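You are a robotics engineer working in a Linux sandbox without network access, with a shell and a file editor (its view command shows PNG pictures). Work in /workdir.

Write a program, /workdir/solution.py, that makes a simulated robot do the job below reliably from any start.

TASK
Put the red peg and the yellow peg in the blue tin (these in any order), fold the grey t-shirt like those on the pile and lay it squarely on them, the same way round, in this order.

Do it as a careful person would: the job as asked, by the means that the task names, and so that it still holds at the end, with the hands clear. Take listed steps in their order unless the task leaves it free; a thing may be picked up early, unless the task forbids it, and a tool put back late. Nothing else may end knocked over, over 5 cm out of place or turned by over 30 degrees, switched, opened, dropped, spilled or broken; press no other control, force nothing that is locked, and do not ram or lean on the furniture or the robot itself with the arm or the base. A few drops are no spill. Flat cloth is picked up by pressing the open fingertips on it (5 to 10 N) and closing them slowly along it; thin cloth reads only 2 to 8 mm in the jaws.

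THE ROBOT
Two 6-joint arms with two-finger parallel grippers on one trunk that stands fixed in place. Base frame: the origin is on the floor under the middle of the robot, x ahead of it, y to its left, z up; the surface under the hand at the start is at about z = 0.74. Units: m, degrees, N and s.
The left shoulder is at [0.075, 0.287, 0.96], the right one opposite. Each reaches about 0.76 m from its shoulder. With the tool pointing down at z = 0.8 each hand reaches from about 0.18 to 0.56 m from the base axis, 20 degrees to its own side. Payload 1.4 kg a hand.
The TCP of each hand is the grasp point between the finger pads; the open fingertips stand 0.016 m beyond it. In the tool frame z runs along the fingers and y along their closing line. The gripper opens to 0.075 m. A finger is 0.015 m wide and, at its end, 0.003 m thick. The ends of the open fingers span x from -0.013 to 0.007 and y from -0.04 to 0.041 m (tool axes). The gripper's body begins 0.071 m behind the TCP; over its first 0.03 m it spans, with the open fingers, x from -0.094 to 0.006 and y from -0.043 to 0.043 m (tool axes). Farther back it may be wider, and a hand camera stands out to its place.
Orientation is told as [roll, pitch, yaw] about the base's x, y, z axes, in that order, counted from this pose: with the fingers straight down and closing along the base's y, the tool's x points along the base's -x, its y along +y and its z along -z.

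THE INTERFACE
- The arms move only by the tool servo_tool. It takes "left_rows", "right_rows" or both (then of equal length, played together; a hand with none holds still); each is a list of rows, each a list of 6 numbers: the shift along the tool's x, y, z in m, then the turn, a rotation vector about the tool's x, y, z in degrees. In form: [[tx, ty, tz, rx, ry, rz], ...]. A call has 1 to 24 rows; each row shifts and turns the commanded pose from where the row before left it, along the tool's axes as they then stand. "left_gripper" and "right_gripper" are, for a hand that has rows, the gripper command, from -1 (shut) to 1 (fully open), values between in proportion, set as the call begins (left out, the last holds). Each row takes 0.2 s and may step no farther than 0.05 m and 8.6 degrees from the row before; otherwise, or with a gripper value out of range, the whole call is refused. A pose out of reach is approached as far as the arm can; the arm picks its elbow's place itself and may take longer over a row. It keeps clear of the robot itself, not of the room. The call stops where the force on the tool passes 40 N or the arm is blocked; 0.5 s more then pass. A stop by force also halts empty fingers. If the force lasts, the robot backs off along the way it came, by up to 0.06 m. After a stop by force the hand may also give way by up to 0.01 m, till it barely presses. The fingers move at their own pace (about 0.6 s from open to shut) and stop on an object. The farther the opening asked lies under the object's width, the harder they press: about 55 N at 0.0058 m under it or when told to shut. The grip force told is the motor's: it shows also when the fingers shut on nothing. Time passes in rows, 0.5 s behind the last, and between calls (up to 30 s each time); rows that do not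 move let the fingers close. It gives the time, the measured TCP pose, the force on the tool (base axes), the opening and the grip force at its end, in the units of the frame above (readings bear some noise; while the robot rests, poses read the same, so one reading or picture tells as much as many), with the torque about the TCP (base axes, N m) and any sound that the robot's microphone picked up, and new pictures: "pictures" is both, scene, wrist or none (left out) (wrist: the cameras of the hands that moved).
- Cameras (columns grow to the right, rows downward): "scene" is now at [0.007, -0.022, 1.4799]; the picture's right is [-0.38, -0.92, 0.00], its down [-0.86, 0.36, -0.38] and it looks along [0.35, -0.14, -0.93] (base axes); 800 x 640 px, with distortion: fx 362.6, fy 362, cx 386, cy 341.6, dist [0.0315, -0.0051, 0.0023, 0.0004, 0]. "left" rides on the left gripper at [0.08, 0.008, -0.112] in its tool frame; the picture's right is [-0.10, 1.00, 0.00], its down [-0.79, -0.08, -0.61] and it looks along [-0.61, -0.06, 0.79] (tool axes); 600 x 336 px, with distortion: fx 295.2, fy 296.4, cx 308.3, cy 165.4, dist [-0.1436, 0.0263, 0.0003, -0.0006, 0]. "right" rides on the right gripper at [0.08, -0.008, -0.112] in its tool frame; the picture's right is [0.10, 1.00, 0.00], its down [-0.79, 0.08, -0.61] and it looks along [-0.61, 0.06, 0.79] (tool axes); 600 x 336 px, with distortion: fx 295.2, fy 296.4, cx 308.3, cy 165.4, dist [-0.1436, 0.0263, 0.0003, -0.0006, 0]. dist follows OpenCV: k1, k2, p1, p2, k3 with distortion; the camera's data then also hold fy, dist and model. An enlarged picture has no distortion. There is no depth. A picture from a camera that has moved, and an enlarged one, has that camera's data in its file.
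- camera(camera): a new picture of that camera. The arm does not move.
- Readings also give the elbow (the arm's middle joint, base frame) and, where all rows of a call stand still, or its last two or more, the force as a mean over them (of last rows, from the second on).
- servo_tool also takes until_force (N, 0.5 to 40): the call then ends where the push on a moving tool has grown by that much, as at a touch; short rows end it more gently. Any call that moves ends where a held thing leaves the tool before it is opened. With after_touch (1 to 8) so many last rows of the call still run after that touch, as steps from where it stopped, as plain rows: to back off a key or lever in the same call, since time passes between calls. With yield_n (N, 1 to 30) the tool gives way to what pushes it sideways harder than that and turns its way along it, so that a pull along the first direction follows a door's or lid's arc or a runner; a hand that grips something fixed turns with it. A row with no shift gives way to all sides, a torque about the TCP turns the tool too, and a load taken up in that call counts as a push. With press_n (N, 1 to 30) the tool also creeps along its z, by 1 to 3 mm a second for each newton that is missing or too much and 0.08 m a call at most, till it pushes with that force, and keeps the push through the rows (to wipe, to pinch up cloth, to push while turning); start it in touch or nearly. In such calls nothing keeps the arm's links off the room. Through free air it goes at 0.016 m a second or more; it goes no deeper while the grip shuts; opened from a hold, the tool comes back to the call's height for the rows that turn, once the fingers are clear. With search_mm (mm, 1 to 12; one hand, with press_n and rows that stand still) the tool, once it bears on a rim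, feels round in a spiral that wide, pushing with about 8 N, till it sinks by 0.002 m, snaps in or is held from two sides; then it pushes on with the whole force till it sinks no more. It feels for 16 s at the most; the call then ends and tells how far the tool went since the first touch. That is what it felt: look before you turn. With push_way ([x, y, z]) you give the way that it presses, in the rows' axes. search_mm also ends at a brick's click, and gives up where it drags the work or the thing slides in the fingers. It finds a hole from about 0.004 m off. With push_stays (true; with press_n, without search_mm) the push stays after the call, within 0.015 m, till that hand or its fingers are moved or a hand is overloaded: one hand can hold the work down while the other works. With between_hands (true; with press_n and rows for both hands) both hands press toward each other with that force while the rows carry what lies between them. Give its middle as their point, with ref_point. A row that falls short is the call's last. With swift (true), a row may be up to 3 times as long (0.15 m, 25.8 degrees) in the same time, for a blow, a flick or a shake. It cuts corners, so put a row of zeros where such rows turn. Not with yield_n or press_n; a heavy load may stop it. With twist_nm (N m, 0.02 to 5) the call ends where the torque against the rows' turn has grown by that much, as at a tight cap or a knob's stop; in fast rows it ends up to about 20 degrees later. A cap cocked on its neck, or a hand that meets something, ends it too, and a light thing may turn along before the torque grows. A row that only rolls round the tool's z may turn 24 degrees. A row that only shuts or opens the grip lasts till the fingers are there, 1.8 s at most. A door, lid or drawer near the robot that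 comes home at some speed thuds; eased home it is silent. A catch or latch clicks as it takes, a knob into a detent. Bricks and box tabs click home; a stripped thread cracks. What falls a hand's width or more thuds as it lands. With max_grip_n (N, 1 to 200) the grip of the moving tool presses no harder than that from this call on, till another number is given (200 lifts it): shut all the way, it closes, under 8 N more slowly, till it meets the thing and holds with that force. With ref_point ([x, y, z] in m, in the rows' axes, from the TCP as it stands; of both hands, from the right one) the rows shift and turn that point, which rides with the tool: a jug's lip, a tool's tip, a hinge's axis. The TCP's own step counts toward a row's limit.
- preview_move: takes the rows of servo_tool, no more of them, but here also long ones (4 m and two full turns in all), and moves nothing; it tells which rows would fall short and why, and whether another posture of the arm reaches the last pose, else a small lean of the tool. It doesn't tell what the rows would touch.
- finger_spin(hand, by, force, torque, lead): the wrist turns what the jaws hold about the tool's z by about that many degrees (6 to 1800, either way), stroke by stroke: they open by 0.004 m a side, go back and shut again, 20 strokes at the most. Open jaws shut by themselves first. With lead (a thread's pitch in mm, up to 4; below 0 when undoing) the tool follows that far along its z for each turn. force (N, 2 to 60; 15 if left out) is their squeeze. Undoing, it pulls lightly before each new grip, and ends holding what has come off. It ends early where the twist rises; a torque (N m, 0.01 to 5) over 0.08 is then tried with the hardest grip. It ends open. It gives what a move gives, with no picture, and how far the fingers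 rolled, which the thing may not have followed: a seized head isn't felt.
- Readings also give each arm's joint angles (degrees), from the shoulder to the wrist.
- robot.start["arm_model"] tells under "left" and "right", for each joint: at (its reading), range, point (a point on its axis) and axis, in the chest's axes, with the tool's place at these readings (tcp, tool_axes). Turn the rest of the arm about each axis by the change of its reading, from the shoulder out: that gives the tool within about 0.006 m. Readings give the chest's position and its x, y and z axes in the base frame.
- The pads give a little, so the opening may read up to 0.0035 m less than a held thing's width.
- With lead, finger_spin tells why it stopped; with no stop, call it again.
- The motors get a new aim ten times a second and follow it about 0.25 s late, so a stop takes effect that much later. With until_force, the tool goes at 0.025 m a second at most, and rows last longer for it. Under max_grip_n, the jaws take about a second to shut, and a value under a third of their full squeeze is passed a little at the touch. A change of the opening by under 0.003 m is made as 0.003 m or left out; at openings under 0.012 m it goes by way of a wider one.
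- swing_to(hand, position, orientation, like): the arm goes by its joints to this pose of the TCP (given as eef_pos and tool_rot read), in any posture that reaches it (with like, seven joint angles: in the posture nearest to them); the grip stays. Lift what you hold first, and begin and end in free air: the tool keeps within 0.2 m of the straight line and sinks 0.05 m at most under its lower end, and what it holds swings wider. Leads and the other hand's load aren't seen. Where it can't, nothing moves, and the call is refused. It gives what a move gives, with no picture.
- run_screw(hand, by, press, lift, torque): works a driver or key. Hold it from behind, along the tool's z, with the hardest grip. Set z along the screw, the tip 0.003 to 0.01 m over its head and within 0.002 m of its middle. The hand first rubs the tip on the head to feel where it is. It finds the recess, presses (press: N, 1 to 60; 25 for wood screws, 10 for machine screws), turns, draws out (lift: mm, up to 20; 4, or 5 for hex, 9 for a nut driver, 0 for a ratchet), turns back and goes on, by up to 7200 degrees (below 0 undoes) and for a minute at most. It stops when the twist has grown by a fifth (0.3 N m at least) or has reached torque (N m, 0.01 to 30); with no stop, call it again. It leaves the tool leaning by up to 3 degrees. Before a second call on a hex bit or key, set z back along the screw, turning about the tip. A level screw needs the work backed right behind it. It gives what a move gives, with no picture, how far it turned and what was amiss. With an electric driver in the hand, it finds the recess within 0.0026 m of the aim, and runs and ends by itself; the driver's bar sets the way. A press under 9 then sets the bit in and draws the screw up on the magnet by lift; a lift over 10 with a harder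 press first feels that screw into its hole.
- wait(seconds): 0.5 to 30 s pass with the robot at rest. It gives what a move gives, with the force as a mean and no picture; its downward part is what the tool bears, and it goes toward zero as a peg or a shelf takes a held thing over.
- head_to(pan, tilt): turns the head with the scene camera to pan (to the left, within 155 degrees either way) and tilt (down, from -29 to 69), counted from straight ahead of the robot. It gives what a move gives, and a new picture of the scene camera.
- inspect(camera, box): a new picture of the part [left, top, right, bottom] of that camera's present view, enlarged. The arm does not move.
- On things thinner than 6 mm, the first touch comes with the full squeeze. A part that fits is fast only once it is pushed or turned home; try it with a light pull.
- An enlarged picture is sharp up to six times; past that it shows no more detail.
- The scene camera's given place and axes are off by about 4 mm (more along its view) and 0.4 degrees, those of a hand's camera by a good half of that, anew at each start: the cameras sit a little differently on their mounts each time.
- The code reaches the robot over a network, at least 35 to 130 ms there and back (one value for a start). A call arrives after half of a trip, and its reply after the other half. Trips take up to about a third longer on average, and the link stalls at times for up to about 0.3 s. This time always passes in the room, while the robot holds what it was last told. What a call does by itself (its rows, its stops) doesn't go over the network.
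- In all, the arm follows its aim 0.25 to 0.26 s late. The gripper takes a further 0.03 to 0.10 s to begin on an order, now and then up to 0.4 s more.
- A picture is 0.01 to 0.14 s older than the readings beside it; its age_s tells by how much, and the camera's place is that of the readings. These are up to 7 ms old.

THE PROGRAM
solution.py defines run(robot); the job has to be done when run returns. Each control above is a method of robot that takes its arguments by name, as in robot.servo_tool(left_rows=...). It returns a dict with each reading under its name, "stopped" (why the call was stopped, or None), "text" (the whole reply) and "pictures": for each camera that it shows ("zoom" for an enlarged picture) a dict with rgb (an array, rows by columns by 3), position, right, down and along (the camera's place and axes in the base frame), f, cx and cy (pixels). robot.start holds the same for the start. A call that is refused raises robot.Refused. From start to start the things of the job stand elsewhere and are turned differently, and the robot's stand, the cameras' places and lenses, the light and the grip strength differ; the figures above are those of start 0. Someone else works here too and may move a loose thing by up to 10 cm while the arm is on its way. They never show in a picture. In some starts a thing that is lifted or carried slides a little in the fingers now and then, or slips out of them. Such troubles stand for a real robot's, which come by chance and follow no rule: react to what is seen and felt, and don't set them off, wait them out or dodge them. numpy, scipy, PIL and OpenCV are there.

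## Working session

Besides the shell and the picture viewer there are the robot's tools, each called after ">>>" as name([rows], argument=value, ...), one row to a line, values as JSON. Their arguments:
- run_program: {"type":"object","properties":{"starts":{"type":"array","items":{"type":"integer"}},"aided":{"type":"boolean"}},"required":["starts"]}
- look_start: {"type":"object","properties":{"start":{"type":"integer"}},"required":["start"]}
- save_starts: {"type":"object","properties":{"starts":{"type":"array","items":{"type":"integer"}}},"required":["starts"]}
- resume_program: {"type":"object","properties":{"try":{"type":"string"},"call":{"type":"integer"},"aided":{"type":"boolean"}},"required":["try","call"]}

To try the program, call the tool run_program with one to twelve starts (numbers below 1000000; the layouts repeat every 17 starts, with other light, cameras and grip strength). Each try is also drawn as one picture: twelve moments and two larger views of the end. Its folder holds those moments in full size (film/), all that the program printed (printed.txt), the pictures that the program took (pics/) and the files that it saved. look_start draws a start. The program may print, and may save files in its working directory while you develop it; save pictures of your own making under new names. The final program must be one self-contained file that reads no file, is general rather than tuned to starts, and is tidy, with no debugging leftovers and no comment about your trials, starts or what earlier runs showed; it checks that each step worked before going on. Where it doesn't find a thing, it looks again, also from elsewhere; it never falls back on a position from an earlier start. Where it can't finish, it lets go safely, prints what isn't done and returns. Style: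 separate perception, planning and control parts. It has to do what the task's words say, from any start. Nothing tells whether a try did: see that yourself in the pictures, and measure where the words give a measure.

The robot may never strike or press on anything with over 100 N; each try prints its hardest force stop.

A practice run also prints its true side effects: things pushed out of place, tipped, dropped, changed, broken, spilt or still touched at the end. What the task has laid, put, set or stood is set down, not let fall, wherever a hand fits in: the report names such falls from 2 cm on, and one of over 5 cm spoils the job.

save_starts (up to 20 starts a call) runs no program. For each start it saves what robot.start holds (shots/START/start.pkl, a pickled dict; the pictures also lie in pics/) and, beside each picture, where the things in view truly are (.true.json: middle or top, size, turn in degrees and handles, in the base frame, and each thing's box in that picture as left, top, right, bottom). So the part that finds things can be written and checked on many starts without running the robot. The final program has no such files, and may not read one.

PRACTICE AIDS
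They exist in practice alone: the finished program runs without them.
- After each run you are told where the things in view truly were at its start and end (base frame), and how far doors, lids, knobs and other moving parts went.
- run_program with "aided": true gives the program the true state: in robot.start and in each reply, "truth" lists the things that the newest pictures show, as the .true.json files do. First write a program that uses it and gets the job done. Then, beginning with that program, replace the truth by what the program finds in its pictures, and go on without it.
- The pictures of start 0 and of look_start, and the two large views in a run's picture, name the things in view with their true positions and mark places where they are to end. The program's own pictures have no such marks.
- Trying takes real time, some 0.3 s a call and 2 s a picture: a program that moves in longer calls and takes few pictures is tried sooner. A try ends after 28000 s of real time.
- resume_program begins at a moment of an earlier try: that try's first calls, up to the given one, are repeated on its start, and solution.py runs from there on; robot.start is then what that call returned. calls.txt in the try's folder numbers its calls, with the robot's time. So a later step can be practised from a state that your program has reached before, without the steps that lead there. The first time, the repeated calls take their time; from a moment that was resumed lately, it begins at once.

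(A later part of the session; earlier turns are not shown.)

```bash
cd /workdir && sed -n 170,195p src/2_see.py; cat src/3_plan.py
```

```text
    if not len(pixels):
        return False
    gaps = signed_distance(rim, pixels) / unit
    inside, across = np.sum(gaps < 0), np.sum((gaps > 0.004) & (gaps < 0.04))
    return inside / unit ** 2 > 1e-4 and across < 0.03 * inside


# ---------------------------------------------------------------------------- cloth

@dataclass(frozen=True)
class Outline:
    """A patch of cloth: all of its contour, and the points of it that border on bare table."""
    contour: np.ndarray
    edge: np.ndarray
    z: float

    @property
    def area(self):
        return cv2.contourArea(np.float32(self.contour))

    @property
    def middle(self):
        moments = cv2.moments(np.float32(self.contour))
        return np.array([moments["m10"], moments["m01"]]) / moments["m00"]

    def extreme(self, way):
# ======================================================================================
# Planning
# ======================================================================================

UPPER_ARM, FOREARM, ELBOW_OFFSET = 0.264, 0.2522, 13.8
WRIST_LINK, WRIST_TO_TCP = 0.074, np.array([0.044, 0, 0.1663])
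# The outermost points of a hand in its tool frame: its camera, then its body's corners.
HAND_CORNERS = np.array([(x, side * y, z) for x, y, z in
                         ((0.097, 0.01, -0.128), (-0.092, 0.061, -0.061), (0.005, 0.061, -0.059))
                         for side in (-1, 1)])
HAND_CAMERA, CAMERA_RADIUS = np.array([0.08, 0, -0.112]), 0.035
WRIST_ROOM = 0.145          # between a wrist and the other arm
TRAVEL_HEIGHT = 0.85
GOOD_MARGIN = 10


def azimuth(hand, point):
    return heading(np.asarray(point)[:2] - SHOULDER[hand][:2])


def sag(hand, tip):
    """How far a stretched arm hangs below its readings."""
    return np.array([0, 0, -0.03 * max(0.0, distance(tip, SHOULDER[hand]) - 0.3)])


def grid(*ranges):
    return [values.ravel() for values in np.meshgrid(*ranges, indexing="ij")]


def reach_margin(hand, tcp, axes):
    """The degrees left to the nearest joint stop; 1.7 mm left to full stretch count as one."""
    wrist = tcp - axes @ WRIST_TO_TCP - SHOULDER[hand]
    radius = np.linalg.norm(wrist[..., :2], axis=-1)
    outward = at_height(wrist[..., :2] / radius[..., None], 0)
    fingers, back = axes[..., 2], -axes[..., 0]
    pitch = np.arctan2(-(fingers * outward).sum(-1), -fingers[..., 2])
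    sideways = np.arcsin(np.clip(np.cross(outward, fingers)[..., 2], -1, 1))
    ahead = np.cos(pitch)[..., None] * outward - np.sin(pitch)[..., None] * [0, 0, 1]
    roll = np.arctan2((back * np.cross(ahead, fingers)).sum(-1), (back * ahead).sum(-1))
    out, up = radius + WRIST_LINK * np.sin(pitch) - 0.02, wrist[..., 2] + WRIST_LINK * np.cos(pitch)
    span = np.hypot(out, up)

    def angle_between(a, b, opposite):
        return np.arccos(np.clip((a * a + b * b - opposite ** 2) / (2 * a * b), -1, 1))

    shoulder = np.degrees(np.arctan2(out, up) - angle_between(UPPER_ARM, span, FOREARM))
    elbow = 180 - np.degrees(angle_between(UPPER_ARM, FOREARM, span)) + ELBOW_OFFSET
    bend = 180 + np.degrees(pitch) - shoulder - elbow
    return np.min([600 * (UPPER_ARM + FOREARM - span), 175 - elbow, 88 - np.abs(bend),
                   88 - np.abs(np.degrees(sideways)), 118 - np.abs(np.degrees(roll))], axis=0)


def hand_corners(tcp, axes):
    return tcp[..., None, :] + np.einsum("...ij,kj->...ki", axes, HAND_CORNERS)


def plate_clearance(tcp, axes):
    x, y, z = np.moveaxis(hand_corners(tcp, axes), -1, 0)
    return np.max([x - PLATE_FRONT, z - PLATE_TOP, np.abs(y) - PLATE_HALF_WIDTH], axis=0).min(axis=-1)


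def table_clearance(tcp, axes):
    camera = (tcp + axes @ HAND_CAMERA)[..., 2] - CAMERA_RADIUS
    return np.minimum(camera, hand_corners(tcp, axes)[..., 2].min(axis=-1) - 0.012) - TABLE


def shortfall(hand, tcp, axes, margin=GOOD_MARGIN):
    """By how much poses miss being well within reach and clear all round; zero if they don't."""
    clearance = np.minimum(plate_clearance(tcp, axes) - 0.014, table_clearance(tcp, axes))
    return 1.5 * np.maximum(0, margin - reach_margin(hand, tcp, axes)) + 1000 * np.maximum(0, -clearance)


def hand_pose(hand, tip, yaw, tilt, roll=0.0, level=False, partner=None, under=None):
    """The workable pose with the fingertips at tip that is nearest to these angles.

    With level, the roll is kept, so that both fingertips meet the cloth. With partner, the
    place of the other hand's fingertips, the hand keeps to its own half of the room between.
    With under, the pose of the other hand, the wrist keeps clear of the arm that reaches past.
    """
    tip = np.asarray(tip, float)
    turns, tilts, rolls = grid(np.arange(-45, 46, 5), np.arange(-24, 49, 2),
                               [0] if level else np.arange(-32, 33, 4))
    axes = tool_axes(yaw + turns, tilt + tilts, roll + rolls)
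    tcp = tip - tip_offset(axes)
    cost = (turns / 12) ** 2 + (tilts / 12) ** 2 + (rolls / 10) ** 2 + shortfall(hand, tcp, axes)
    if partner is not None:
        across = (hand_corners(tcp, axes) - tip)[..., :2] @ direction(heading(partner[:2] - tip[:2]))
        cost += 1000 * np.maximum(0, across.max(axis=1) - distance(partner, tip) / 2)
    if under is not None:
        arm = Frame(SHOULDER[OTHER[hand]][:2], azimuth(OTHER[hand], under.tcp - under.axes @ WRIST_TO_TCP))
        cost += 1000 * np.maximum(0, WRIST_ROOM - SIDE[hand] * arm.to_own(tcp - axes @ WRIST_TO_TCP)[:, 1])
    return Pose(tip, axes[np.argmin(cost)])


def within_reach(hand, pose):
    """The pose, drawn towards the shoulder and away from the plate as far as needed."""
    inward = -0.004 * at_height(direction(azimuth(hand, pose.tip)), 0)
    while distance(pose.tip, SHOULDER[hand]) > 0.3 and reach_margin(hand, pose.tcp, pose.axes) < 3:
        pose = pose.shifted(inward)
    while plate_clearance(pose.tcp, pose.axes) < 0.01:
        pose = pose.shifted([0.003, 0, 0.002])
    return pose


def route(hand, start, goal, height=TRAVEL_HEIGHT, steps=8):
    """A way up to a free height, round the shoulder without swinging wide, and down to the goal."""
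    def polar(pose):
        bearing = azimuth(hand, pose.tip)
        yaw, tilt, roll = pose.angles
        return np.array([bearing, distance(pose.tip, SHOULDER[hand]), max(pose.tip[2], height),
                         wrap(yaw - bearing), tilt, roll])

    poses, side = [], SIDE[hand]
    widest = max(side * start.tip[1], side * goal.tip[1], 0.45)
    for bearing, radius, z, yaw, tilt, roll in np.linspace(polar(start), polar(goal), steps + 1):
        outward = side * direction(bearing)[1]
        if outward > 0:
            radius = min(radius, (widest - side * SHOULDER[hand][1]) / outward)
        tip = at_height(SHOULDER[hand][:2] + radius * direction(bearing), z)
        poses.append(within_reach(hand, Pose(tip, tool_axes(bearing + yaw, tilt, roll))))
    return poses + [goal]


# Where the arms hide nothing from the scene camera.
PARKED = {"left": Pose(np.array([0.25, 0.42, 0.985]), tool_axes(20, 10)),
          "right": Pose(np.array([0.07, -0.57, 0.965]), tool_axes(-88, 10))}


# ---------------------------------------------------------------------------- pegs

@dataclass(frozen=True)
class HeldPeg:
    """A peg's middle and its axes (along, across, up), in the tool frame."""
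    middle: np.ndarray
    axes: np.ndarray

    @staticmethod
    def taken(peg, ground, pose):
        yaw = pose.angles[0]
        along = direction(yaw + wrap(peg.yaw - yaw, 180))
        lengthwise = at_height(direction(yaw), 0)
        reach = (peg.origin - pose.tcp[:2]) @ along
        middle = reach * lengthwise + [0, 0, ground + PEG_SIZE[2] / 2 - pose.tcp[2]]
        axes = np.array([lengthwise, np.cross([0, 0, 1], lengthwise), [0, 0, 1]])
        return HeldPeg(middle @ pose.axes, axes @ pose.axes)

    @property
    def corners(self):
        signs = np.transpose(grid((-1, 1), (-1, 1), (-1, 1)))
        return self.middle + (signs * PEG_SIZE / 2) @ self.axes

    def slid(self, by):
        return HeldPeg(self.middle + by * self.axes[0], self.axes)


def plan_peg_grasp(hand, peg, ground, tin, yaw=None):
    """A grasp across the peg; the farther the tin, the flatter, and the nearer to one end.

    With yaw, the hand keeps to that way round if it can.
    """
    far = distance(tin.origin, SHOULDER[hand])
    tilt = np.interp(far, [0.5, 0.6, 0.7], [10, 22, 36])
    from_middle = np.interp(far, [0.6, 0.75], [0, 0.025])
    yaws, tilts, rolls = grid((peg.yaw, peg.yaw + 180), np.arange(0, 61, 2), np.arange(-20, 21, 4))
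    axes = tool_axes(yaws, tilts, rolls)
    fingers = axes[:, :, 2]
    beyond = fingers[:, :2] * (PEG_SIZE[2] / 2 - 0.003) / -fingers[:, 2:]
    tips = at_height(peg.origin - from_middle * direction(yaws).T + beyond, ground + 0.003)
    tcp = tips - tip_offset(axes)
    wanted = azimuth(hand, peg.origin) if yaw is None else yaw
    best = np.argmin(((tilts - tilt) / 12) ** 2 + (rolls / 5) ** 2 + (wrap(yaws - wanted) / 60) ** 2
                     + shortfall(hand, tcp, axes) + shortfall(hand, tcp + [0, 0, 0.04], axes, 2))
    return Pose(tips[best], axes[best])


def plan_peg_release(hand, tin, held, lane):
    """The pose that brings the held peg lowest and clearest into the tin; lane picks its half."""
    turns, tilts, nearer, aside = grid(np.arange(-45, 46, 5), np.arange(8, 65, 2),
                                       np.arange(0, 0.03, 0.004), np.arange(0, 0.017, 0.004))
    yaws = azimuth(hand, tin.origin) + turns
    axes = tool_axes(yaws, tilts)
    along, across = direction(yaws).T, direction(yaws + 90).T
    spots = tin.origin - nearer[:, None] * along + lane * aside[:, None] * across
    footprint = np.stack([spots + a * PEG_SIZE[0] / 2 * along + b * PEG_SIZE[1] / 2 * across
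                          for a in (-1, 1) for b in (-1, 1)], axis=1)
    room = (TIN_INSIDE / 2 - np.abs(tin.to_own(footprint))).min(axis=(1, 2))

    fingers = np.transpose(grid([0.007], [-0.016, 0.016], np.arange(0.016, -0.07, -0.006)))
    tcp = at_height(spots, TIN_FLOOR) - axes @ held.middle
    points = tcp[:, None] + np.einsum("nij,kj->nki", axes, np.vstack([held.corners, fingers]))
    inside = (np.abs(tin.to_own(points)) < TIN_INSIDE / 2 - 0.002).all(axis=-1)
    fall = (np.where(inside, TIN_FLOOR, TIN_RIM) + 0.004 - points[..., 2]).max(axis=1)
    fall += np.maximum(0, -0.008 - table_clearance(tcp + fall[:, None] * [0, 0, 1], axes))
    tcp[:, 2] += fall
    stretch = 1.7 * np.maximum(0, 3.6 - reach_margin(hand, tcp, axes))
    best = np.argmax(1000 * (np.minimum(room, 0.013) + 0.25 * aside - 0.15 * fall) - stretch)
    return Pose(tcp[best] + tip_offset(axes[best]) - 0.005 * at_height(along[best], 0), axes[best])


def plan_tin_lookout(hand, tin, release):
    """A pose over the tin's near side from which the hand's camera sees the tin round the fingers."""
    yaw, tilt, _ = release.angles
    back = min(0.05 * np.tan(np.radians(min(tilt + 30, 80))), 0.125)
    return hand_pose(hand, at_height(tin.origin - back * direction(yaw), TIN_RIM + 0.035), yaw, tilt - 3)


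# ---------------------------------------------------------------------------- folding

# Where the sides are pinched, in the shirt's frame (left side).
SLEEVE_GRIP, HEM_GRIP = np.array([0.371, 0.268]), np.array([0.028, 0.173])
SIDE_OPENING, SHOULDER_OPENING, CORNER_OPENING = 0.034, 0.036, 0.055
SHOULDER_REACH = 0.6        # the x up to which the hands can take the shoulders


def plan_work_place(shirt, tin):
    """Where the shirt is to lie for folding: each hand reaches the hem's other corner squarely.

    The collar is swung to the right to keep the tin clear; the farther, the less room is asked.
    """
    right_hem = np.array([max(PLATE_FRONT + 0.07, shirt.origin[0] + 0.008), -0.138])
    swept = Box(np.array([SHIRT_LENGTH / 2 - 0.01, -0.2]), 0, np.array([SHIRT_LENGTH - 0.02, 0.4 + FOLDED_SIZE[1]]))
    for yaw in range(-3, -25, -1):
        place = Frame(right_hem - Frame(np.zeros(2), yaw).to_base(HEM_GRIP * [1, -1]), yaw)
        if signed_distance(swept.polygon, place.to_own(tin_shell(tin))).min() > 0.04 + 0.0008 * yaw:
            break
    return place


def plan_straightening(shirt):
    """Where the half-folded shirt is drawn to by its right side: away from the tin, and straight."""
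    pivot = np.array([SLEEVE_GRIP[0], 0])
    return Frame(shirt.to_base(pivot - [0, 0.03]) - pivot, 0.0)


def hanging_loss(height, tautness=0.12):
    """How much nearer than its length a dragged cloth's edge is when it is held that high."""
    length = np.sqrt(height ** 2 + 2 * tautness * height)
    return length - tautness * np.arcsinh(length / tautness)


def held_spot(frame, pinch, opening, middle):
    """The spot that a pinch holds, in a frame: what lay under the finger nearer the cloth's middle."""
    way = direction(pinch.angles[0] + 90)
    return frame.to_own(pinch.tip[:2] + opening / 2 * way * np.sign(way @ (middle - pinch.tip[:2])))


def leant(pinch, inward, lean):
    """The pinch, leant on the finger that is farther from the cloth's middle."""
    yaw, tilt, roll = pinch.angles
    return Pose(pinch.tip, tool_axes(yaw, tilt, roll + lean * np.sign(direction(yaw + 90) @ inward[:2])))


def hand_path(hand, tips, first, last, shares=None, under=None):
    """Poses through tips; shares tell how far the hand's angles have gone over from first to last."""
    shares = shares or np.linspace(0, 1, len(tips) + 1)[1:]
    return [hand_pose(hand, tip, *np.add(first, share * np.subtract(last, first)), under=other)
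            for tip, share, other in zip(tips, shares, under or [None] * len(tips))]


def plan_lookout(hand, pinch, height=0.04):
    """A pose over a pinch from which the hand's camera sees the spot beyond the fingertips."""
    yaw, tilt, _ = pinch.angles
    ahead = max(0, 0.04 - height * np.tan(np.radians(min(tilt + 32, 80))))
    return within_reach(hand, pinch.shifted(at_height(ahead * direction(yaw), height)))


def side_angles(angles, side, frame):
    """A hand's angles, given for a frame's left side, as they are on that side."""
    return np.multiply(angles, [SIDE[side], 1, SIDE[side]]) + [frame.yaw, 0, 0]


@dataclass(frozen=True)
class SideHold:
    """How a hand carries its part of the shirt's left side."""
    grip: np.ndarray    # where it pinches
    height: float       # while it drags the shirt
    loss: float         # how much nearer than its length the cloth then is
    tautening: float    # how far it is shifted towards the collar
    pinching: tuple     # its angles as it pinches,
    dragging: tuple     # while it drags
    laying: tuple       # and as it lays the side down
    way_over: tuple     # (past the fold, height) in lengths of the flap, and the share of its turn


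# The hem's flap is short and stiff: it is lifted till it hangs, and then lowered from above.
HEM_HOLD = SideHold(HEM_GRIP, 0.04, 0.004, 0.002, (0, -25, 0), (5, -10, 30), (5, -12, 38),
                    ((0, 1, 0.6), (0.5, 1.3, 1), (0.9, 0.75, 1), (1, 0, 1)))
SLEEVE_HOLD = SideHold(SLEEVE_GRIP, 0.115, 0.021, 0.005, (-18, 22, 0), (-5, 28, 0), (-30, 40, 0),
                       ((0, 0.87, 0.25), (0.5, 0.75, 0.5), (0.87, 0.43, 0.75), (0.985, 0.15, 1)))
SIDE_HOLDS = {side: {OTHER[side]: HEM_HOLD, side: SLEEVE_HOLD} for side in SIDE}
LAYING_HEIGHT = 0.023


def plan_side_pinches(shirt, side):
    """The pinches on a side of the shirt: the other side's hand at the hem, its own at the sleeve."""
    return {hand: hand_pose(hand, at_height(shirt.to_base(hold.grip * [1, SIDE[side]]), TABLE),
                            *side_angles(hold.pinching, side, shirt), level=True)
            for hand, hold in SIDE_HOLDS[side].items()}


def side_paths(side, tips, first, last, shares):
    """Both hands' paths along a side; the hand at the hem keeps clear of the arm that reaches past."""
    paths = {}
    for hand in (side, OTHER[side]):
        paths[hand] = hand_path(hand, tips[hand], first[hand], last[hand], shares.get(hand), paths.get(side))
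    return paths


def pinched_spots(shirt, side, pinches):
    """The spots of a side, in the shirt's frame, that these pinches take."""
    middle = shirt.to_base([SHIRT_LENGTH / 2, 0])
    return {hand: held_spot(shirt, pinches[hand], SIDE_OPENING, middle) + [hold.tautening, 0]
            for hand, hold in SIDE_HOLDS[side].items()}


def dragged_spots(shirt, side, spots, poses):
    """Those spots, checked by where the hands are once the cloth is taut; in doubt, the flap is short."""
    checked = {}
    for hand, hold in SIDE_HOLDS[side].items():
        (u, v), (hand_u, hand_v) = spots[hand], shirt.to_own(poses[hand].tip)
        doubt = abs(hand_v + SIDE[side] * hold.loss - v)
        checked[hand] = np.array([(u + hand_u) / 2, v - SIDE[side] * doubt])
    return checked


def plan_side_drag(shirt, place, side, pinches):
    """Lift a side and drag the shirt to its place by it."""
    sign, holds, tips = SIDE[side], SIDE_HOLDS[side], {}
    for hand, spot in pinched_spots(shirt, side, pinches).items():
        hold = holds[hand]
        start = pinches[hand].tip[:2] - sign * hanging_loss(hold.height) * shirt.axes[1]
        end = place.to_base(spot - [0, sign * 1.3 * hold.loss])
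        tips[hand] = at_height(np.linspace(start, end, 3), TABLE + hold.height)
    return side_paths(side, tips, {hand: pose.angles for hand, pose in pinches.items()},
                      {hand: side_angles(hold.dragging, side, place) for hand, hold in holds.items()}, {})


def plan_side_fold(shirt, side, spots, widths):
    """Take the held spots over, so that the side is left a little wider than widths (hem, shoulder)."""
    sign, holds, tips = SIDE[side], SIDE_HOLDS[side], {}
    for (hand, hold), width in zip(holds.items(), widths + 0.008):
        flap = sign * spots[hand][1] - width
        tips[hand] = [at_height(shirt.to_base([spots[hand][0], sign * (width - past * flap)]),
                                TABLE + max(LAYING_HEIGHT, 0.006 + up * flap)) for past, up, _ in hold.way_over]
    return side_paths(side, tips, {hand: side_angles(hold.dragging, side, shirt) for hand, hold in holds.items()},
                      {hand: side_angles(hold.laying, side, shirt) for hand, hold in holds.items()},
                      {hand: [share for _, _, share in hold.way_over] for hand, hold in holds.items()})


def plan_right_widths(left):
    """At the hem the right side makes up for the left one; at the shoulder it keeps the collar in the middle."""
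    return HALF_WIDTH + np.array([-0.3, 0.3]) * np.clip(left - HALF_WIDTH, -0.02, 0.02) - [0, 0.006]


def plan_drawing_in(poses, inward, excess):
    """Draw a laid flap farther over, by each hand as far as the fold lies too far out there."""
    paths = {}
    for hand, too_far in excess.items():
        too_far = np.clip(too_far, 0, 0.02)
        shift = at_height(2 * too_far * inward, 0)
        paths[hand] = [poses[hand].shifted(0.6 * shift).raised(too_far), poses[hand].shifted(shift)]
    return paths


def nearest_on(path, pose):
    return int(np.argmin([np.linalg.norm(waypoint.tip - pose.tip) for waypoint in path]))


def plan_laying_back(hand, path, now, outward):
    """The way back along a path from where a hand has got to, to lay its cloth out flat again."""
    back = path[:nearest_on(path, now)][::-1] or [now]
    tip = back[-1].tip[:2] + hanging_loss(max(0, back[-1].tip[2] - TABLE)) * outward
    return back + [hand_pose(hand, at_height(tip, TABLE + 0.012), *back[-1].angles[:2])]


def plan_pull_nearer(strip, outline):
    """The right hand's stroke, near the hem, that brings the shoulders within reach; None if they are."""
    corners = shoulder_corners(strip, outline)
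    shift = max(np.mean([corner[0] for corner in corners.values()]) - SHOULDER_REACH,
                *(distance(corner, SHOULDER[hand]) - SHOULDER_REACH - 0.03 for hand, corner in corners.items()))
    if shift < 0.015:
        return None
    shift = np.array([-shift - 0.008, 0])
    hem = strip.corner((-1, 0))
    start = hem + max(0.06, PLATE_FRONT + 0.075 - shift[0] - hem[0]) * strip.axes[0]
    end = hand_pose("right", at_height(start + shift, TABLE + 0.006), strip.yaw, -10, level=True)
    return {"right": [end.shifted(at_height(-shift, 0)), end]}


def shoulder_corners(strip, outline):
    return {hand: outline.extreme(direction(strip.yaw + 55 * side)) for hand, side in SIDE.items()}


def edge_pinch(hand, point, outward, tilt, inside=0.012, lean=7, partner=None):
    """A pinch over a thick edge: one finger on the table outside it and one on the cloth."""
    bearing = azimuth(hand, point)
    yaw = bearing + wrap(heading(outward) + 90 - bearing, 180)
    outer_finger = np.sign(direction(yaw + 90) @ outward)
    tip = at_height(point - inside * outward, TABLE + 0.008)
    return hand_pose(hand, tip, yaw, tilt, -lean * outer_finger, level=True, partner=partner)


def plan_shoulder_pinches(strip, outline):
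    corners = shoulder_corners(strip, outline)
    return {hand: edge_pinch(hand, corners[hand] - 0.014 * side * strip.axes[1],
                             direction(strip.yaw + 17 * side), 25, 0.002, 2, corners[OTHER[hand]])
            for hand, side in SIDE.items()}


def plan_both_hands(frame, profile, half_span, angles):
    """Paths side by side along a frame's u; profile and the left hand's angles go by waypoint."""
    return {hand: [hand_pose(hand, at_height(frame.to_base([u, side * half_span]), z),
                             *side_angles(lean, hand, frame), partner=frame.to_base([u, -side * half_span]))
                   for (u, z), lean in zip(profile, angles)]
            for hand, side in SIDE.items()}


class ShoulderFold:
    """Lift the shoulders, which draws the hem away from the robot, and lay them on the hem."""

    HEIGHT = 0.22
    HANGING, LAYING = (-70, 30, 8), (-90, 25, 18)       # the left hand's angles
    LENGTH = 0.232                                      # from hem to fold, with the collar on the hem

    def __init__(self, strip, outline):
        self.pinches = plan_shoulder_pinches(strip, outline)
        self.lane = Frame(np.mean([pose.tip[:2] for pose in self.pinches.values()], axis=0), strip.yaw)
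        held = np.array([held_spot(self.lane, pose, SHOULDER_OPENING, strip.origin) for pose in self.pinches.values()])
        collar = self.lane.to_own([outline.extreme(direction(strip.yaw + 12 * side)) for side in SIDE.values()])
        self.collar = collar.mean(axis=0) - held.mean(axis=0)
        self.half_span = distance(*held) / 2 + 0.005

    def lift(self):
        first = np.mean([(pose.angles - [self.lane.yaw, 0, 0]) * [SIDE[hand], 1, SIDE[hand]]
                         for hand, pose in self.pinches.items()], axis=0)
        profile = [(-0.01, TABLE + 0.05), (-0.005, TABLE + 0.14), (0.01, TABLE + self.HEIGHT)]
        return plan_both_hands(self.lane, profile, self.half_span, np.linspace(first, self.HANGING, 4)[1:])

    def hem_when_lifted(self):
        u = 0.01 + self.collar[0] - SHIRT_LENGTH + hanging_loss(self.HEIGHT, 0.06)
        return Frame(self.lane.to_base([u, 0]), self.lane.yaw)

    def over(self, hem):
        """The way over; it ends a little short, and aside so that collar and shoulders share any offset."""
        end, reach = self.collar[0] + 0.006, FOLDED_SIZE[0] - self.collar[0]
        profile = [(end + reach * ahead, TABLE + 0.015 + reach * up)
                   for ahead, up in ((1, 0.9), (0.65, 0.68), (0.35, 0.42), (0.12, 0.18), (0, 0.02))]
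        aside = -np.clip(self.collar[1] / 2, -0.01, 0.01)
        return plan_both_hands(Frame(hem.to_base([0, aside]), hem.yaw), profile, self.half_span,
                               np.linspace(self.HANGING, self.LAYING, 5))


def plan_turning_stroke(bundle, goal):
    """Both hands' poses as they press near opposite corners and turn the bundle to goal."""
    turn = goal.yaw - bundle.yaw
    way = [Frame(origin, bundle.yaw + turn * share)
           for origin, share in zip(np.linspace(bundle.origin, goal.origin, 5), np.linspace(0, 1, 5))]
    spots = np.transpose(grid((-1, 1), (-1, 1))) * (bundle.size / 2 - [0.045, 0.035])
    left = max(spots, key=lambda spot: way[2].to_base(spot)[1])
    paths = {}
    for hand, spot in (("left", left), ("right", -left)):
        yaw = azimuth(hand, way[2].to_base(spot)) - way[2].yaw
        paths[hand] = [hand_pose(hand, at_height(place.to_base(spot * spread), TABLE + 0.012), yaw + place.yaw, 10,
                                 partner=place.to_base(-spot))
                       for place, spread in zip(way, (1, 1.03, 1.04, 1.04, 1.04))]
    return paths


def plan_slide(hand, bundle, goal):
    """A stroke that takes the bundle to goal: pressed on ahead of its middle, it trails straight."""
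    way = heading(goal.origin - bundle.origin)
    lever = np.clip(0.66 - distance(goal.origin, SHOULDER[hand]), 0.035, 0.065) * direction(way - goal.yaw)
    start, end = bundle.to_base(lever), goal.to_base(lever) + 0.012 * direction(way)
    yaw = azimuth(hand, end) + wrap(way + 90 - azimuth(hand, end), 180)
    yaw, tilt, _ = hand_pose(hand, at_height(end, TABLE + 0.04), yaw, 10, level=True).angles
    return {hand: [hand_pose(hand, at_height(tip, TABLE + 0.015), yaw + turn, tilt, level=True)
                   for tip, turn in zip(np.linspace(start, end, 3), np.linspace(wrap(bundle.yaw - goal.yaw), 0, 3))]}


def plan_place_beside(pile):
    """Where the bundle's diagonal is in line with the pile's."""
    return Box(pile.to_base(FOLDED_SIZE + 0.012), pile.yaw, FOLDED_SIZE)


class DrawingOn:
    """Draw the bundle onto the pile by its near corner, and steer it so that it comes to trail square."""

    HAND = "right"
    STATIONS = ((0.21, 0.054), (0.105, 0.085), (0.035, 0.085))  # the way left, and the height over the pile
    CLIMBING_TURN = -4                                          # as the bundle rides up the pile's corner

    def __init__(self, bundle, outline, pile):
        outward = direction(heading(bundle.corner((-1, -1)) - bundle.origin))
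        self.pinch = edge_pinch(self.HAND, outline.extreme(outward), outward, 10)
        held = held_spot(bundle, self.pinch, CORNER_OPENING, bundle.origin)
        self.lever = held - bundle.to_own(outline.middle)
        self.diagonal = bundle.to_own(outline.extreme(-outward)) - held
        self.inertia = (bundle.size ** 2).sum() / 12 + self.lever @ self.lever
        self.end = pile.to_base(held - [(pile.size[0] - bundle.size[0]) / 4, 0.01])
        self.pull = direction(pile.yaw + heading(self.lever))
        self.angles = (heading(self.pull) + 90, 25, 8)
        self.wanted_yaw = pile.yaw - self.CLIMBING_TURN
        self.held = Frame(bundle.to_base(held), bundle.yaw)     # the held spot, with the bundle's yaw

    def trailed(self, way):
        """The bundle's yaw once the held spot has gone on through these places."""
        yaw = self.held.yaw
        for step in np.repeat(np.diff([self.held.origin, *way], axis=0) / 10, 10, axis=0):
            arm = Frame(np.zeros(2), yaw).to_base(self.lever)
            yaw += np.degrees((arm[0] * step[1] - arm[1] * step[0]) / self.inertia)
        return yaw

    @property
    def trailing_corner(self):
        return self.held.to_base(self.diagonal)

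    def observe(self, corner):
        self.held = Frame(self.held.origin, heading(corner - self.held.origin) - heading(self.diagonal))

    def lift(self):
        tip = at_height(self.pinch.tip[:2] + 0.02 * self.pull, PILE_TOP + 0.022)
        return hand_path(self.HAND, [tip], self.pinch.angles, self.angles, [0.2])

    def steer(self, way_left, height):
        """On to a station, as far to one side as it takes for the bundle to arrive square."""
        lane, room = Frame(self.end, heading(self.pull)), min(0.04, 0.012 + way_left / 5)
        place = min((lane.to_base([-way_left, aside]) for aside in np.linspace(-room, room, 21)),
                    key=lambda place: abs(wrap(self.trailed([place, self.end]) - self.wanted_yaw)))
        self.held = Frame(place, self.trailed([place]))
        return hand_path(self.HAND, [at_height(place, PILE_TOP + height)], self.pinch.angles, self.angles,
                         [0.85 - 2 * way_left])

    def lay_down(self):
        tips = [at_height(self.end + ahead * self.pull, PILE_TOP + height) for ahead, height in ((-0.01, 0.07), (0.003, 0.02))]
        return hand_path(self.HAND, tips, self.pinch.angles, self.angles, [0.85, 1])
```

```bash
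cd /workdir && cat src/4_act.py src/5_job.py
```

```text
# ======================================================================================
# Control
# ======================================================================================

STRAIGHT_UP = np.array([0, 0, 0.008])


class Arms:
    """Moves the hands. Poses are true ones: the readings' known error is allowed for."""

    MOST_ROWS = 24

    def __init__(self, robot):
        self.robot, self.reply = robot, robot.start
        self.error, self.skew = {}, {}      # how each hand is truly shifted and turned from its reading
        self.forget_errors()

    def forget_errors(self):
        for hand in SIDE:
            self.error[hand], self.skew[hand] = np.zeros(3), np.eye(3)

    def reading(self, hand):
        roll, pitch, yaw = self.reply[hand + "_tool_rot"]
        axes = tool_axes(yaw, -pitch, roll)
        return Pose(np.array(self.reply[hand + "_eef_pos"]) + tip_offset(axes), axes)

    def pose(self, hand):
        read = self.reading(hand)
        return Pose(read.tip + self.error[hand] + sag(hand, read.tip), self.skew[hand] @ read.axes)

    def as_read(self, hand, pose):
        return Pose(pose.tip - self.error[hand] - sag(hand, pose.tip), self.skew[hand].T @ pose.axes)

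    def poses(self):
        return {hand: self.pose(hand) for hand in SIDE}

    def opening(self, hand):
        return self.reply[hand + "_grip_width"]

    def holds(self, hand):
        return self.opening(hand) > 0.0004 and self.reply[hand + "_grasp_force"] > 4.5

    def correct(self, hand, error):
        """Take note that the hand is truly off its reading by error (shift, then turn)."""
        self.error[hand] = error[:3] - sag(hand, self.reading(hand).tip)
        self.skew[hand] = Rotation.from_rotvec(error[3:], degrees=True).as_matrix()

    def workable(self, hand, pose):
        """The pose, leant as far as it takes to stay within reach with the readings' error."""
        read = self.as_read(hand, pose)
        read = read.raised(pose.tip[2] - read.tip[2])
        if shortfall(hand, read.tcp, read.axes, GOOD_MARGIN - 3) < 1:
            return pose
        return Pose(pose.tip, self.skew[hand] @ hand_pose(hand, read.tip, *read.angles, level=True).axes)

    def look(self, hand):
        return Picture(self.robot.camera(camera=hand)["pictures"][hand])

    def _play(self, rows, grips, **options):
        """Play the rows; tell how many were done before one fell short."""
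        grips = {hand + "_gripper": float(np.clip(2 * width / FULL_OPENING - 1, -1, 1))
                 for hand, width in (grips or {}).items()}
        count = len(next(iter(rows.values())))
        for first in range(0, count, self.MOST_ROWS):
            part = {hand + "_rows": rows[hand][first:first + self.MOST_ROWS] for hand in rows}
            self.reply = self.robot.servo_tool(**part, **grips, **options)
            stopped = self.reply["stopped"]
            if stopped and "left the tool" in stopped:
                return count
            if stopped:
                raise Setback(f"a move was stopped ({stopped})")
            short = re.search(r"as far as the arm can: row (\d+)", self.reply["text"])
            if short:
                return first + int(short.group(1)) - 1
        return count

    def _rows(self, stages, step, turn):
        """The rows from where the hands have got to through the stages, and each row's stage."""
        now = {hand: self.reading(hand) for hand in stages[0]}
        rows, stage_of_row = {hand: [] for hand in now}, []
        for index, stage in enumerate(stages):
            goals = {hand: self.as_read(hand, goal) for hand, goal in stage.items()}
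            count = int(np.ceil(max(max(np.linalg.norm(goal.tcp - now[hand].tcp) / step,
                                        np.linalg.norm(now[hand].turn_to(goal)) / turn, 1)
                                    for hand, goal in goals.items())))
            for hand, goal in goals.items():
                poses = [now[hand].towards(goal, share) for share in np.linspace(0, 1, count + 1)]
                rows[hand] += [np.r_[(b.tcp - a.tcp) @ a.axes, a.turn_to(b)].tolist()
                               for a, b in zip(poses, poses[1:])]
            stage_of_row += [index] * count
            now = goals
        return rows, stage_of_row

    def follow(self, paths, step=0.025, turn=7.0, grips=None, rest=0, must_arrive=True, **options):
        """Move the hands through their poses together; a pose that they can't reach is left out."""
        stages = [dict(zip(paths, goals)) for goals in zip(*paths.values())]
        while stages:
            rows, stage_of_row = self._rows(stages, step, turn)
            done = self._play({hand: rows[hand] + [[0] * 6] * rest for hand in rows}, grips, **options)
            stages = stages[stage_of_row[done] + 1:] if done < len(stage_of_row) else []
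        for hand, path in paths.items():
            if must_arrive and np.linalg.norm(self.pose(hand).tip - path[-1].tip) > 0.04:
                raise Setback(f"the {hand} hand did not get where it was sent")

    def go(self, goals, **options):
        self.follow({hand: [goal] for hand, goal in goals.items()}, **options)

    def settle(self, goals):
        """Take out what the soft joints have left of the way to the goals."""
        if any(np.linalg.norm(self.pose(hand).tip - goal.tip) > 0.003 for hand, goal in goals.items()):
            self.go(goals)

    def stay(self, hands, rows=1, grips=None, **options):
        self._play({hand: [[0] * 6] * rows for hand in hands}, grips, **options)

    def travel(self, goals, height=TRAVEL_HEIGHT, step=0.04, grips=None):
        paths = {hand: route(hand, self.pose(hand), goal, height) for hand, goal in goals.items()}
        self.follow(paths, step=step, turn=8.0, grips=grips)

    def park(self):
        self.forget_errors()
        away = {hand: pose for hand, pose in PARKED.items()
                if np.linalg.norm(self.pose(hand).tip - pose.tip) > 0.03}
        if not away:
            return
        try:
            self.travel(away)
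        except Setback:
            for hand, pose in away.items():
                self.go({hand: self.pose(hand).shifted([0.02, 0, 0.04])}, must_arrive=False)
                self.travel({hand: pose})

    def pressing(self, hand, force):
        """The options of a call that keeps the hand pressed down."""
        return {"press_n": force, "push_way": (-self.reading(hand).axes[2]).tolist()}

    def touch_down(self, hand, pose, force):
        """Bring the fingertips down on what lies at the pose, till they sink no more."""
        self.go({hand: pose.raised(0.004)}, rest=3, **self.pressing(hand, force))
        for _ in range(4):
            before = self.pose(hand).tip[2]
            self.stay([hand], 2, **self.pressing(hand, force))
            if before - self.pose(hand).tip[2] < 0.003:
                return
        raise Setback(f"the {hand} hand found nothing to press on")

    def pinch(self, hand, pose, opening, ground=TABLE):
        """Press the open fingertips on cloth and close them along it."""
        pose = self.workable(hand, pose)
        self.go({hand: pose.raised(0.016)}, grips={hand: opening}, rest=1)
        for _ in range(2):
            if distance(self.pose(hand).tip, pose.tip) > 0.004:
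                self.go({hand: pose.raised(0.014)}, rest=1)
        self.touch_down(hand, pose, 7)
        self.error[hand][2] += ground + 0.003 - self.pose(hand).tip[2]
        for width in (0.03, 0.012):
            if width < opening - 0.015:
                self.stay([hand], grips={hand: width}, **self.pressing(hand, 7))
        self.stay([hand], grips={hand: 0})

    def pinch_edge(self, hand, pose, opening, inward, thickness):
        """Pinch till all layers are held: deeper in after a miss, farther out after a thin hold."""
        for lean in (1.5, 3.5, -1):
            self.pinch(hand, leant(pose, inward, lean), opening)
            if self.holds(hand) and self.opening(hand) > thickness:
                return
            pose = pose.shifted((-0.004 if self.holds(hand) else 0.003) * inward)
        if not self.holds(hand):
            raise Setback(f"the {hand} hand got no hold of the shirt")

    def carry(self, paths, step=0.02):
        """Take the held cloth along the paths."""
        paths = {hand: [self.workable(hand, pose) for pose in path] for hand, path in paths.items()}
        self.follow(paths, step=step, grips={hand: 0 for hand in paths}, must_arrive=False)
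        for hand in paths:
            if not self.holds(hand):
                raise Slip(f"the shirt slipped out of the {hand} hand")
        self.settle({hand: path[-1] for hand, path in paths.items()})

    def rise(self, shifts):
        """Shift the hands a little, each its own way, and lift them clear."""
        paths = {}
        for hand, shift in shifts.items():
            out = self.pose(hand).shifted(shift)
            paths[hand] = [within_reach(hand, out),
                           self.workable(hand, hand_pose(hand, out.raised(0.06).tip, *out.angles))]
        self.follow(paths, must_arrive=False)

    def let_go(self, aways, opening=0.024):
        """Open the hands and draw them out of the cloth."""
        self.stay(aways, grips={hand: opening for hand in aways})
        self.rise(aways)

    def push_along(self, paths, opening, force=6, step=0.015):
        """Press the open fingertips on folded cloth and take it along the paths over the table."""
        self.travel({hand: path[0].raised(0.025) for hand, path in paths.items()},
                    grips={hand: opening for hand in paths})
        for hand, path in paths.items():
            self.touch_down(hand, path[0], force)
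        offsets = {hand: self.pose(hand).tip - path[0].tip for hand, path in paths.items()}
        pressing = self.pressing(*paths, force) if len(paths) == 1 else {"press_n": force}
        self.follow({hand: [pose.shifted(offsets[hand]) for pose in path[1:]] for hand, path in paths.items()},
                    step=step, turn=6.0, must_arrive=False, **pressing)
        self.rise({hand: STRAIGHT_UP for hand in paths})

# ======================================================================================
# The job
# ======================================================================================

class Job:
    """The steps of the job. Each has a test, which looks, and an action, which is done till the test is met."""

    PEG_HAND = "left"

    def __init__(self, robot):
        self.arms, self.eyes, self.refusal = Arms(robot), Eyes(robot), robot.Refused
        self.tin = None             # the inside of the tin
        self.shirt = None           # the frame at the shirt's hem, while its sides are folded
        self.folds = {}             # how wide each side that is folded in is, at hem and shoulder
        self.bundle = None          # the shirt's rectangle after that, with u towards the collar
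        self.outline = None         # and its outline
        self.pile = None
        self.pile_outline = None

    def survey(self, name, finder, place=None, radius=0.35):
        self.arms.park()
        return self.eyes.find(name, finder, place, radius)

    # ------------------------------------------------------------------------ pegs

    def locate_tin(self):
        rough = self.tin or self.survey("blue tin", find_tin)
        self.tin = self.survey("blue tin", find_tin, rough.origin, 0.22)

    def peg_is_stowed(self, colour):
        self.locate_tin()
        return peg_is_in_tin(self.eyes.close_up(self.tin.origin, 0.15), colour, self.tin)

    def stow_peg(self, colour, lane):
        self.set_peg_down(colour, self.pick_peg(colour), lane)

    def locate_peg(self, colour):
        """The peg and the height at which it lies: on the table, or with an end on the tin's rim."""
        name = colour + " peg"
        peg = self.survey(name, lambda picture: find_peg(picture, colour), (self.tin.origin + [0.2, 0.1]) / 2)
        if signed_distance(self.tin.polygon, peg.origin)[0] > 0.025:
            return peg, TABLE
        ground = TIN_RIM - 0.012
        return self.survey(name, lambda picture: find_peg(picture, colour, ground), self.tin.origin, 0.15), ground

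    def pick_peg(self, colour):
        hand, arms = self.PEG_HAND, self.arms
        peg, ground = self.locate_peg(colour)
        grasp = plan_peg_grasp(hand, peg, ground, self.tin)
        for _ in range(3):
            arms.travel({hand: grasp.raised(0.045)}, height=ground + 0.07, grips={hand: 0.04})
            peg = find_peg(arms.look(hand), colour, ground)
            if peg is None:
                raise Setback("it is not under the hand")
            aimed, grasp = grasp, plan_peg_grasp(hand, peg, ground, self.tin, grasp.angles[0])
            if distance(grasp.tip, aimed.tip) < 0.025 and np.linalg.norm(aimed.turn_to(grasp)) < 25:
                break
        arms.go({hand: grasp.raised(0.02)}, rest=1)
        if ground == TABLE:
            arms.touch_down(hand, grasp, 3)
            if arms.pose(hand).tip[2] > TABLE + 0.02:
                raise Setback("a finger came down on something")
            arms.error[hand][2] += TABLE - arms.pose(hand).tip[2]
            grasp = arms.pose(hand).raised(0.004)
        arms.go({hand: grasp})
        arms.stay([hand], grips={hand: 0})
        if arms.opening(hand) < 0.005:
            raise Setback("the fingers missed it")
        return HeldPeg.taken(peg, ground, arms.pose(hand))

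    def set_peg_down(self, colour, held, lane):
        hand, arms = self.PEG_HAND, self.arms
        tin = self.tin
        for _ in range(3):
            lookout = plan_tin_lookout(hand, tin, plan_peg_release(hand, tin, held, lane))
            arms.travel({hand: lookout}, height=lookout.tip[2], step=0.03)
            picture, read = arms.look(hand), arms.reading(hand)
            if arms.opening(hand) < 0.005:
                raise Setback("it slipped out of the fingers")
            slid = peg_in_hand(picture, colour, read.tcp + read.axes @ held.middle, read.axes @ held.axes[0])
            held = held.slid(slid or 0)
            seen = tin_from_hand(picture, read.tip, tin)
            if seen is None:
                raise Setback("the tin is not ahead of the hand")
            tin, moved = seen, distance(seen.origin, tin.origin) > 0.035
            if not moved:
                break
        arms.error[hand][:2] = 0
        release = plan_peg_release(hand, tin, held, lane)
        lowest = (release.tcp + held.corners @ release.axes.T)[:, 2].min()
        above = release.raised(max(0, TIN_RIM + 0.012 - min(lowest, release.tip[2])))
        arms.go({hand: above})
        arms.go({hand: release}, step=0.012)
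        arms.settle({hand: release})
        arms.stay([hand], grips={hand: arms.opening(hand) + 0.012})
        arms.go({hand: within_reach(hand, above.shifted(-0.01 * release.axes[:, 2]))})
        arms.travel({hand: lookout.raised(0.06)})

    # ------------------------------------------------------------------------ folding

    def take_hold(self, pinches, opening, outline, radius, thickness=0.0014):
        """Pinch the cloth at these poses, after setting each hand right by what its camera shows."""
        arms = self.arms
        for hand, pose in pinches.items():
            arms.travel({hand: plan_lookout(hand, pose)}, grips={hand: opening})
            error = hand_error(arms.look(hand), arms.reading(hand).tip, outline, radius)
            if error is None:
                raise Setback("the shirt is not where it was seen")
            arms.correct(hand, error)
            inward = at_height(direction(heading(outline.middle - pose.tip[:2])), 0)
            arms.pinch_edge(hand, pose, opening, inward, thickness)

    def carry_together(self, paths, outward, came_by=None, step=0.02, falls_over=False):
        """Carry cloth with both hands. If one loses it, the other lays it out flat again; but on the
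        latter half of a way on which it falls over by itself, the other goes on alone."""
        arms = self.arms
        try:
            arms.carry(paths, step)
        except Slip:
            for hand in filter(arms.holds, SIDE):
                arms.let_go({OTHER[hand]: STRAIGHT_UP})
                reached = nearest_on(paths[hand], arms.pose(hand))
                if falls_over and reached >= len(paths[hand]) // 2:
                    return arms.carry({hand: paths[hand][reached:]}, step)
                way = came_by[hand] + paths[hand] if came_by else [arms.pose(hand)]
                arms.carry({hand: plan_laying_back(hand, way, arms.pose(hand), outward)})
            raise

    def draw_in(self, hands, inward, excess_in, place, radius):
        """Draw a laid flap over till its fold is in line; excess_in tells from a picture how far it isn't."""
        for _ in range(2):
            excess = self.eyes.glance(excess_in, place, radius)
            if excess is None or max(excess) < 0.004 or not all(map(self.arms.holds, hands)):
                return
            with suppress(Slip):
                self.arms.carry(plan_drawing_in(self.arms.poses(), inward, dict(zip(hands, excess))))

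    def has_sides_in(self, count):
        middle = self.shirt and self.shirt.to_base([SHIRT_LENGTH / 2, 0])
        self.outline = self.survey("shirt", find_shirt, middle, 0.42)
        return folds_made(self.outline) >= count

    def fold_side(self, side, outline, place, widths):
        """Drag the shirt to place by a side, and fold that in till it is that wide at hem and shoulder."""
        arms, outward = self.arms, SIDE[side] * place.axes[1]
        middle = place.to_base([SHIRT_LENGTH / 2, 0])
        pinches = plan_side_pinches(self.shirt, side)
        self.take_hold(pinches, SIDE_OPENING, outline, 0.4)
        spots, drag = pinched_spots(self.shirt, side, pinches), plan_side_drag(self.shirt, place, side, pinches)
        self.shirt = place
        self.carry_together(drag, outward)
        seen = self.eyes.glance(lambda picture: find_lifted_shirt(picture, place, side, self.folds), middle, 0.38)
        if seen is not None:
            self.shirt, spots = seen, dragged_spots(seen, side, spots, arms.poses())
        over = plan_side_fold(self.shirt, side, spots, widths)
        self.carry_together(over, outward, {hand: path[-1:] for hand, path in drag.items()}, falls_over=True)

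        def excess_in(picture):
            held = find_held_fold(picture, self.shirt, side, {**self.folds, side: widths})
            return None if held is None else held - widths

        self.draw_in(SIDE_HOLDS[side], -outward, excess_in, middle, 0.38)
        arms.let_go({side: at_height(-0.03 * outward, 0.003), OTHER[side]: at_height(-0.015 * outward, 0.006)})

    def fold_left_side(self):
        self.shirt, outline = self.survey("flat shirt", find_flat_shirt, self.outline.middle, 0.4)
        self.fold_side("left", outline, plan_work_place(self.shirt, self.tin), np.full(2, HALF_WIDTH))

    def fold_right_side(self):
        self.shirt, outline, self.folds["left"] = self.survey(
            "half-folded shirt", lambda picture: find_half_folded_shirt(picture, self.shirt), self.outline.middle, 0.38)
        self.fold_side("right", outline, plan_straightening(self.shirt), plan_right_widths(self.folds["left"]))

    def locate_pile(self):
        def finder(picture):
            return find_pile(picture, self.outline.middle)

        rough = self.pile or self.survey("pile", finder)[0]
        self.pile, self.pile_outline = self.survey("pile", finder, rough.origin, 0.28)

    def locate_shirt(self, place, radius, z):
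        self.outline = self.survey("shirt", lambda picture: find_shirt(picture, z, self.pile_outline), place, radius)

    def has_shoulders_over(self):
        if self.pile is None:
            self.locate_pile()
        self.locate_shirt(self.outline.middle, 0.36, TABLE + 2 * LAYER)
        done = folds_made(self.outline) == 3
        self.bundle = fit_box(self.outline, 180, FOLDED_SIZE) if done else fit_box(self.outline, 0, STRIP_SIZE)
        return done

    def fold_shoulders_over(self):
        """Fold the shoulders onto the hem; while they are out of reach, slide the strip nearer instead."""
        stroke = plan_pull_nearer(self.bundle, self.outline)
        if stroke is not None:
            return self.arms.push_along(stroke, FULL_OPENING, force=6, step=0.009)
        fold = ShoulderFold(self.bundle, self.outline)
        self.take_hold(fold.pinches, SHOULDER_OPENING, self.outline, 0.25)
        lift, expected, away = fold.lift(), fold.hem_when_lifted(), fold.lane.axes[0]
        self.carry_together(lift, away, {hand: [pose] for hand, pose in fold.pinches.items()}, 0.025)
        hem = self.eyes.glance(lambda picture: find_hem(picture, expected), expected.to_base([0.05, 0]), 0.2) or expected
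        PEEK(self, "hanging", expected.to_base([0.42, 0]), 0.33, {})
        self.carry_together(fold.over(hem), away, lift, 0.025, falls_over=True)

        def excess_in(picture):
            ends = find_far_fold(picture, hem)
            return None if ends is None else ends - fold.LENGTH

        self.draw_in(SIDE, -hem.axes[0], excess_in, hem.to_base([fold.LENGTH / 2, 0]), 0.25)
        self.arms.let_go({hand: at_height(-0.04 * hem.axes[0], 0.003) for hand in SIDE})

    # ------------------------------------------------------------------------ onto the pile

    def locate_bundle(self):
        self.locate_shirt(self.bundle.origin, 0.28, TABLE + 3 * LAYER)
        self.bundle = fit_box(self.outline, self.bundle.yaw, FOLDED_SIZE)

    def lies_like_pile(self):
        self.locate_bundle()
        return abs(wrap(self.pile.yaw - self.bundle.yaw)) < 15

    def turn_round(self):
        """Turn the bundle on the table by up to a good quarter turn, with both hands pressed on it."""
        bundle = self.bundle
        turn = wrap(self.pile.yaw - bundle.yaw)
        goal = Box(np.array([0.43, -0.06]), bundle.yaw + turn / np.ceil(abs(turn) / 110), bundle.size)
        self.bundle = Box(goal.origin, (bundle.yaw + goal.yaw) / 2, bundle.size)    # should the stroke be cut short
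        self.arms.push_along(plan_turning_stroke(bundle, goal), 0.04)
        self.bundle = goal

    def lies_beside_pile(self):
        self.locate_bundle()
        if distance(self.bundle.origin, self.pile.origin) > 0.4:
            self.locate_pile()
        return distance(self.bundle.origin, plan_place_beside(self.pile).origin) < 0.03

    def slide_beside_pile(self):
        bundle, self.bundle = self.bundle, plan_place_beside(self.pile)
        self.arms.push_along(plan_slide("right", bundle, self.bundle), 0.04, force=7, step=0.009)

    def lies_on_pile(self):
        return self.survey("pile", lambda picture: find_overhang(picture, self.pile), self.pile.to_base([0.1, 0.1]), 0.42) < 0.025

    def draw_onto_pile(self):
        self.locate_bundle()
        drawing = DrawingOn(self.bundle, self.outline, self.pile)
        hand, arms = drawing.HAND, self.arms
        self.take_hold({hand: drawing.pinch}, CORNER_OPENING, self.outline, 0.2, thickness=0.003)
        arms.carry({hand: drawing.lift() + drawing.steer(*drawing.STATIONS[0])}, step=0.015)
        for station in drawing.STATIONS[1:]:
            expected = drawing.trailing_corner
            corner = self.eyes.glance(lambda picture: find_trailing_corner(picture, expected, drawing.pull), expected, 0.25)
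            NOTE("trail", expected=expected, corner=corner, yaw=drawing.held.yaw - self.pile.yaw, held=drawing.held.origin, hand=arms.pose(hand).tip)
            if corner is not None:
                drawing.observe(corner)
            NOTE("seen", yaw=drawing.held.yaw - self.pile.yaw)
            arms.carry({hand: drawing.steer(*station)}, step=0.015)
        arms.carry({hand: drawing.lay_down()}, step=0.015)
        NOTE("end", yaw=drawing.trailed([drawing.end]) - self.pile.yaw)
        arms.let_go({hand: at_height(0.017 * drawing.pull, 0.008)}, opening=0.028)

    # ------------------------------------------------------------------------ all of it

    def make_safe(self):
        """Set down what the hands hold, let go of it and park."""
        arms = self.arms
        for hand in SIDE:
            with suppress(Setback, self.refusal):
                pose = arms.pose(hand)
                if arms.holds(hand) and arms.opening(hand) < 0.024:
                    arms.go({hand: pose.raised(min(0, TABLE + 0.02 - pose.tip[2]))}, until_force=15)
            with suppress(Setback, self.refusal):
                if arms.opening(hand) < 0.03 or pose.tip[2] < TRAVEL_HEIGHT:
                    arms.let_go({hand: STRAIGHT_UP}, opening=0.04)
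        with suppress(Setback, self.refusal):
            arms.park()

    def attempt(self, name, is_done, action):
        """Do a step till its test is met, beginning it afresh after a setback; tell whether it got done."""
        for tries_left in range(6, -1, -1):
            try:
                if is_done():
                    return True
                if tries_left:
                    action()
            except (Setback, self.refusal) as setback:
                print(f"While trying to {name}: {setback}.")
                self.make_safe()
        return False

    def steps(self):
        return (("put the red peg in the tin", lambda: self.peg_is_stowed("red"), lambda: self.stow_peg("red", 1)),
                ("put the yellow peg in the tin", lambda: self.peg_is_stowed("yellow"), lambda: self.stow_peg("yellow", -1)),
                ("fold the shirt's left side in", lambda: self.has_sides_in(1), self.fold_left_side),
                ("fold its right side in", lambda: self.has_sides_in(2), self.fold_right_side),
                ("fold its shoulders over", self.has_shoulders_over, self.fold_shoulders_over),
                ("turn it round", self.lies_like_pile, self.turn_round),
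                ("bring it beside the pile", self.lies_beside_pile, self.slide_beside_pile),
                ("lay it squarely on the pile", self.lies_on_pile, self.draw_onto_pile))


def run(robot):
    job = Job(robot)
    steps = job.steps()
    for index, step in enumerate(steps):
        if not job.attempt(*step):
            print(f"Not done: {'; '.join(name for name, _, _ in steps[index:])}.")
            return
```

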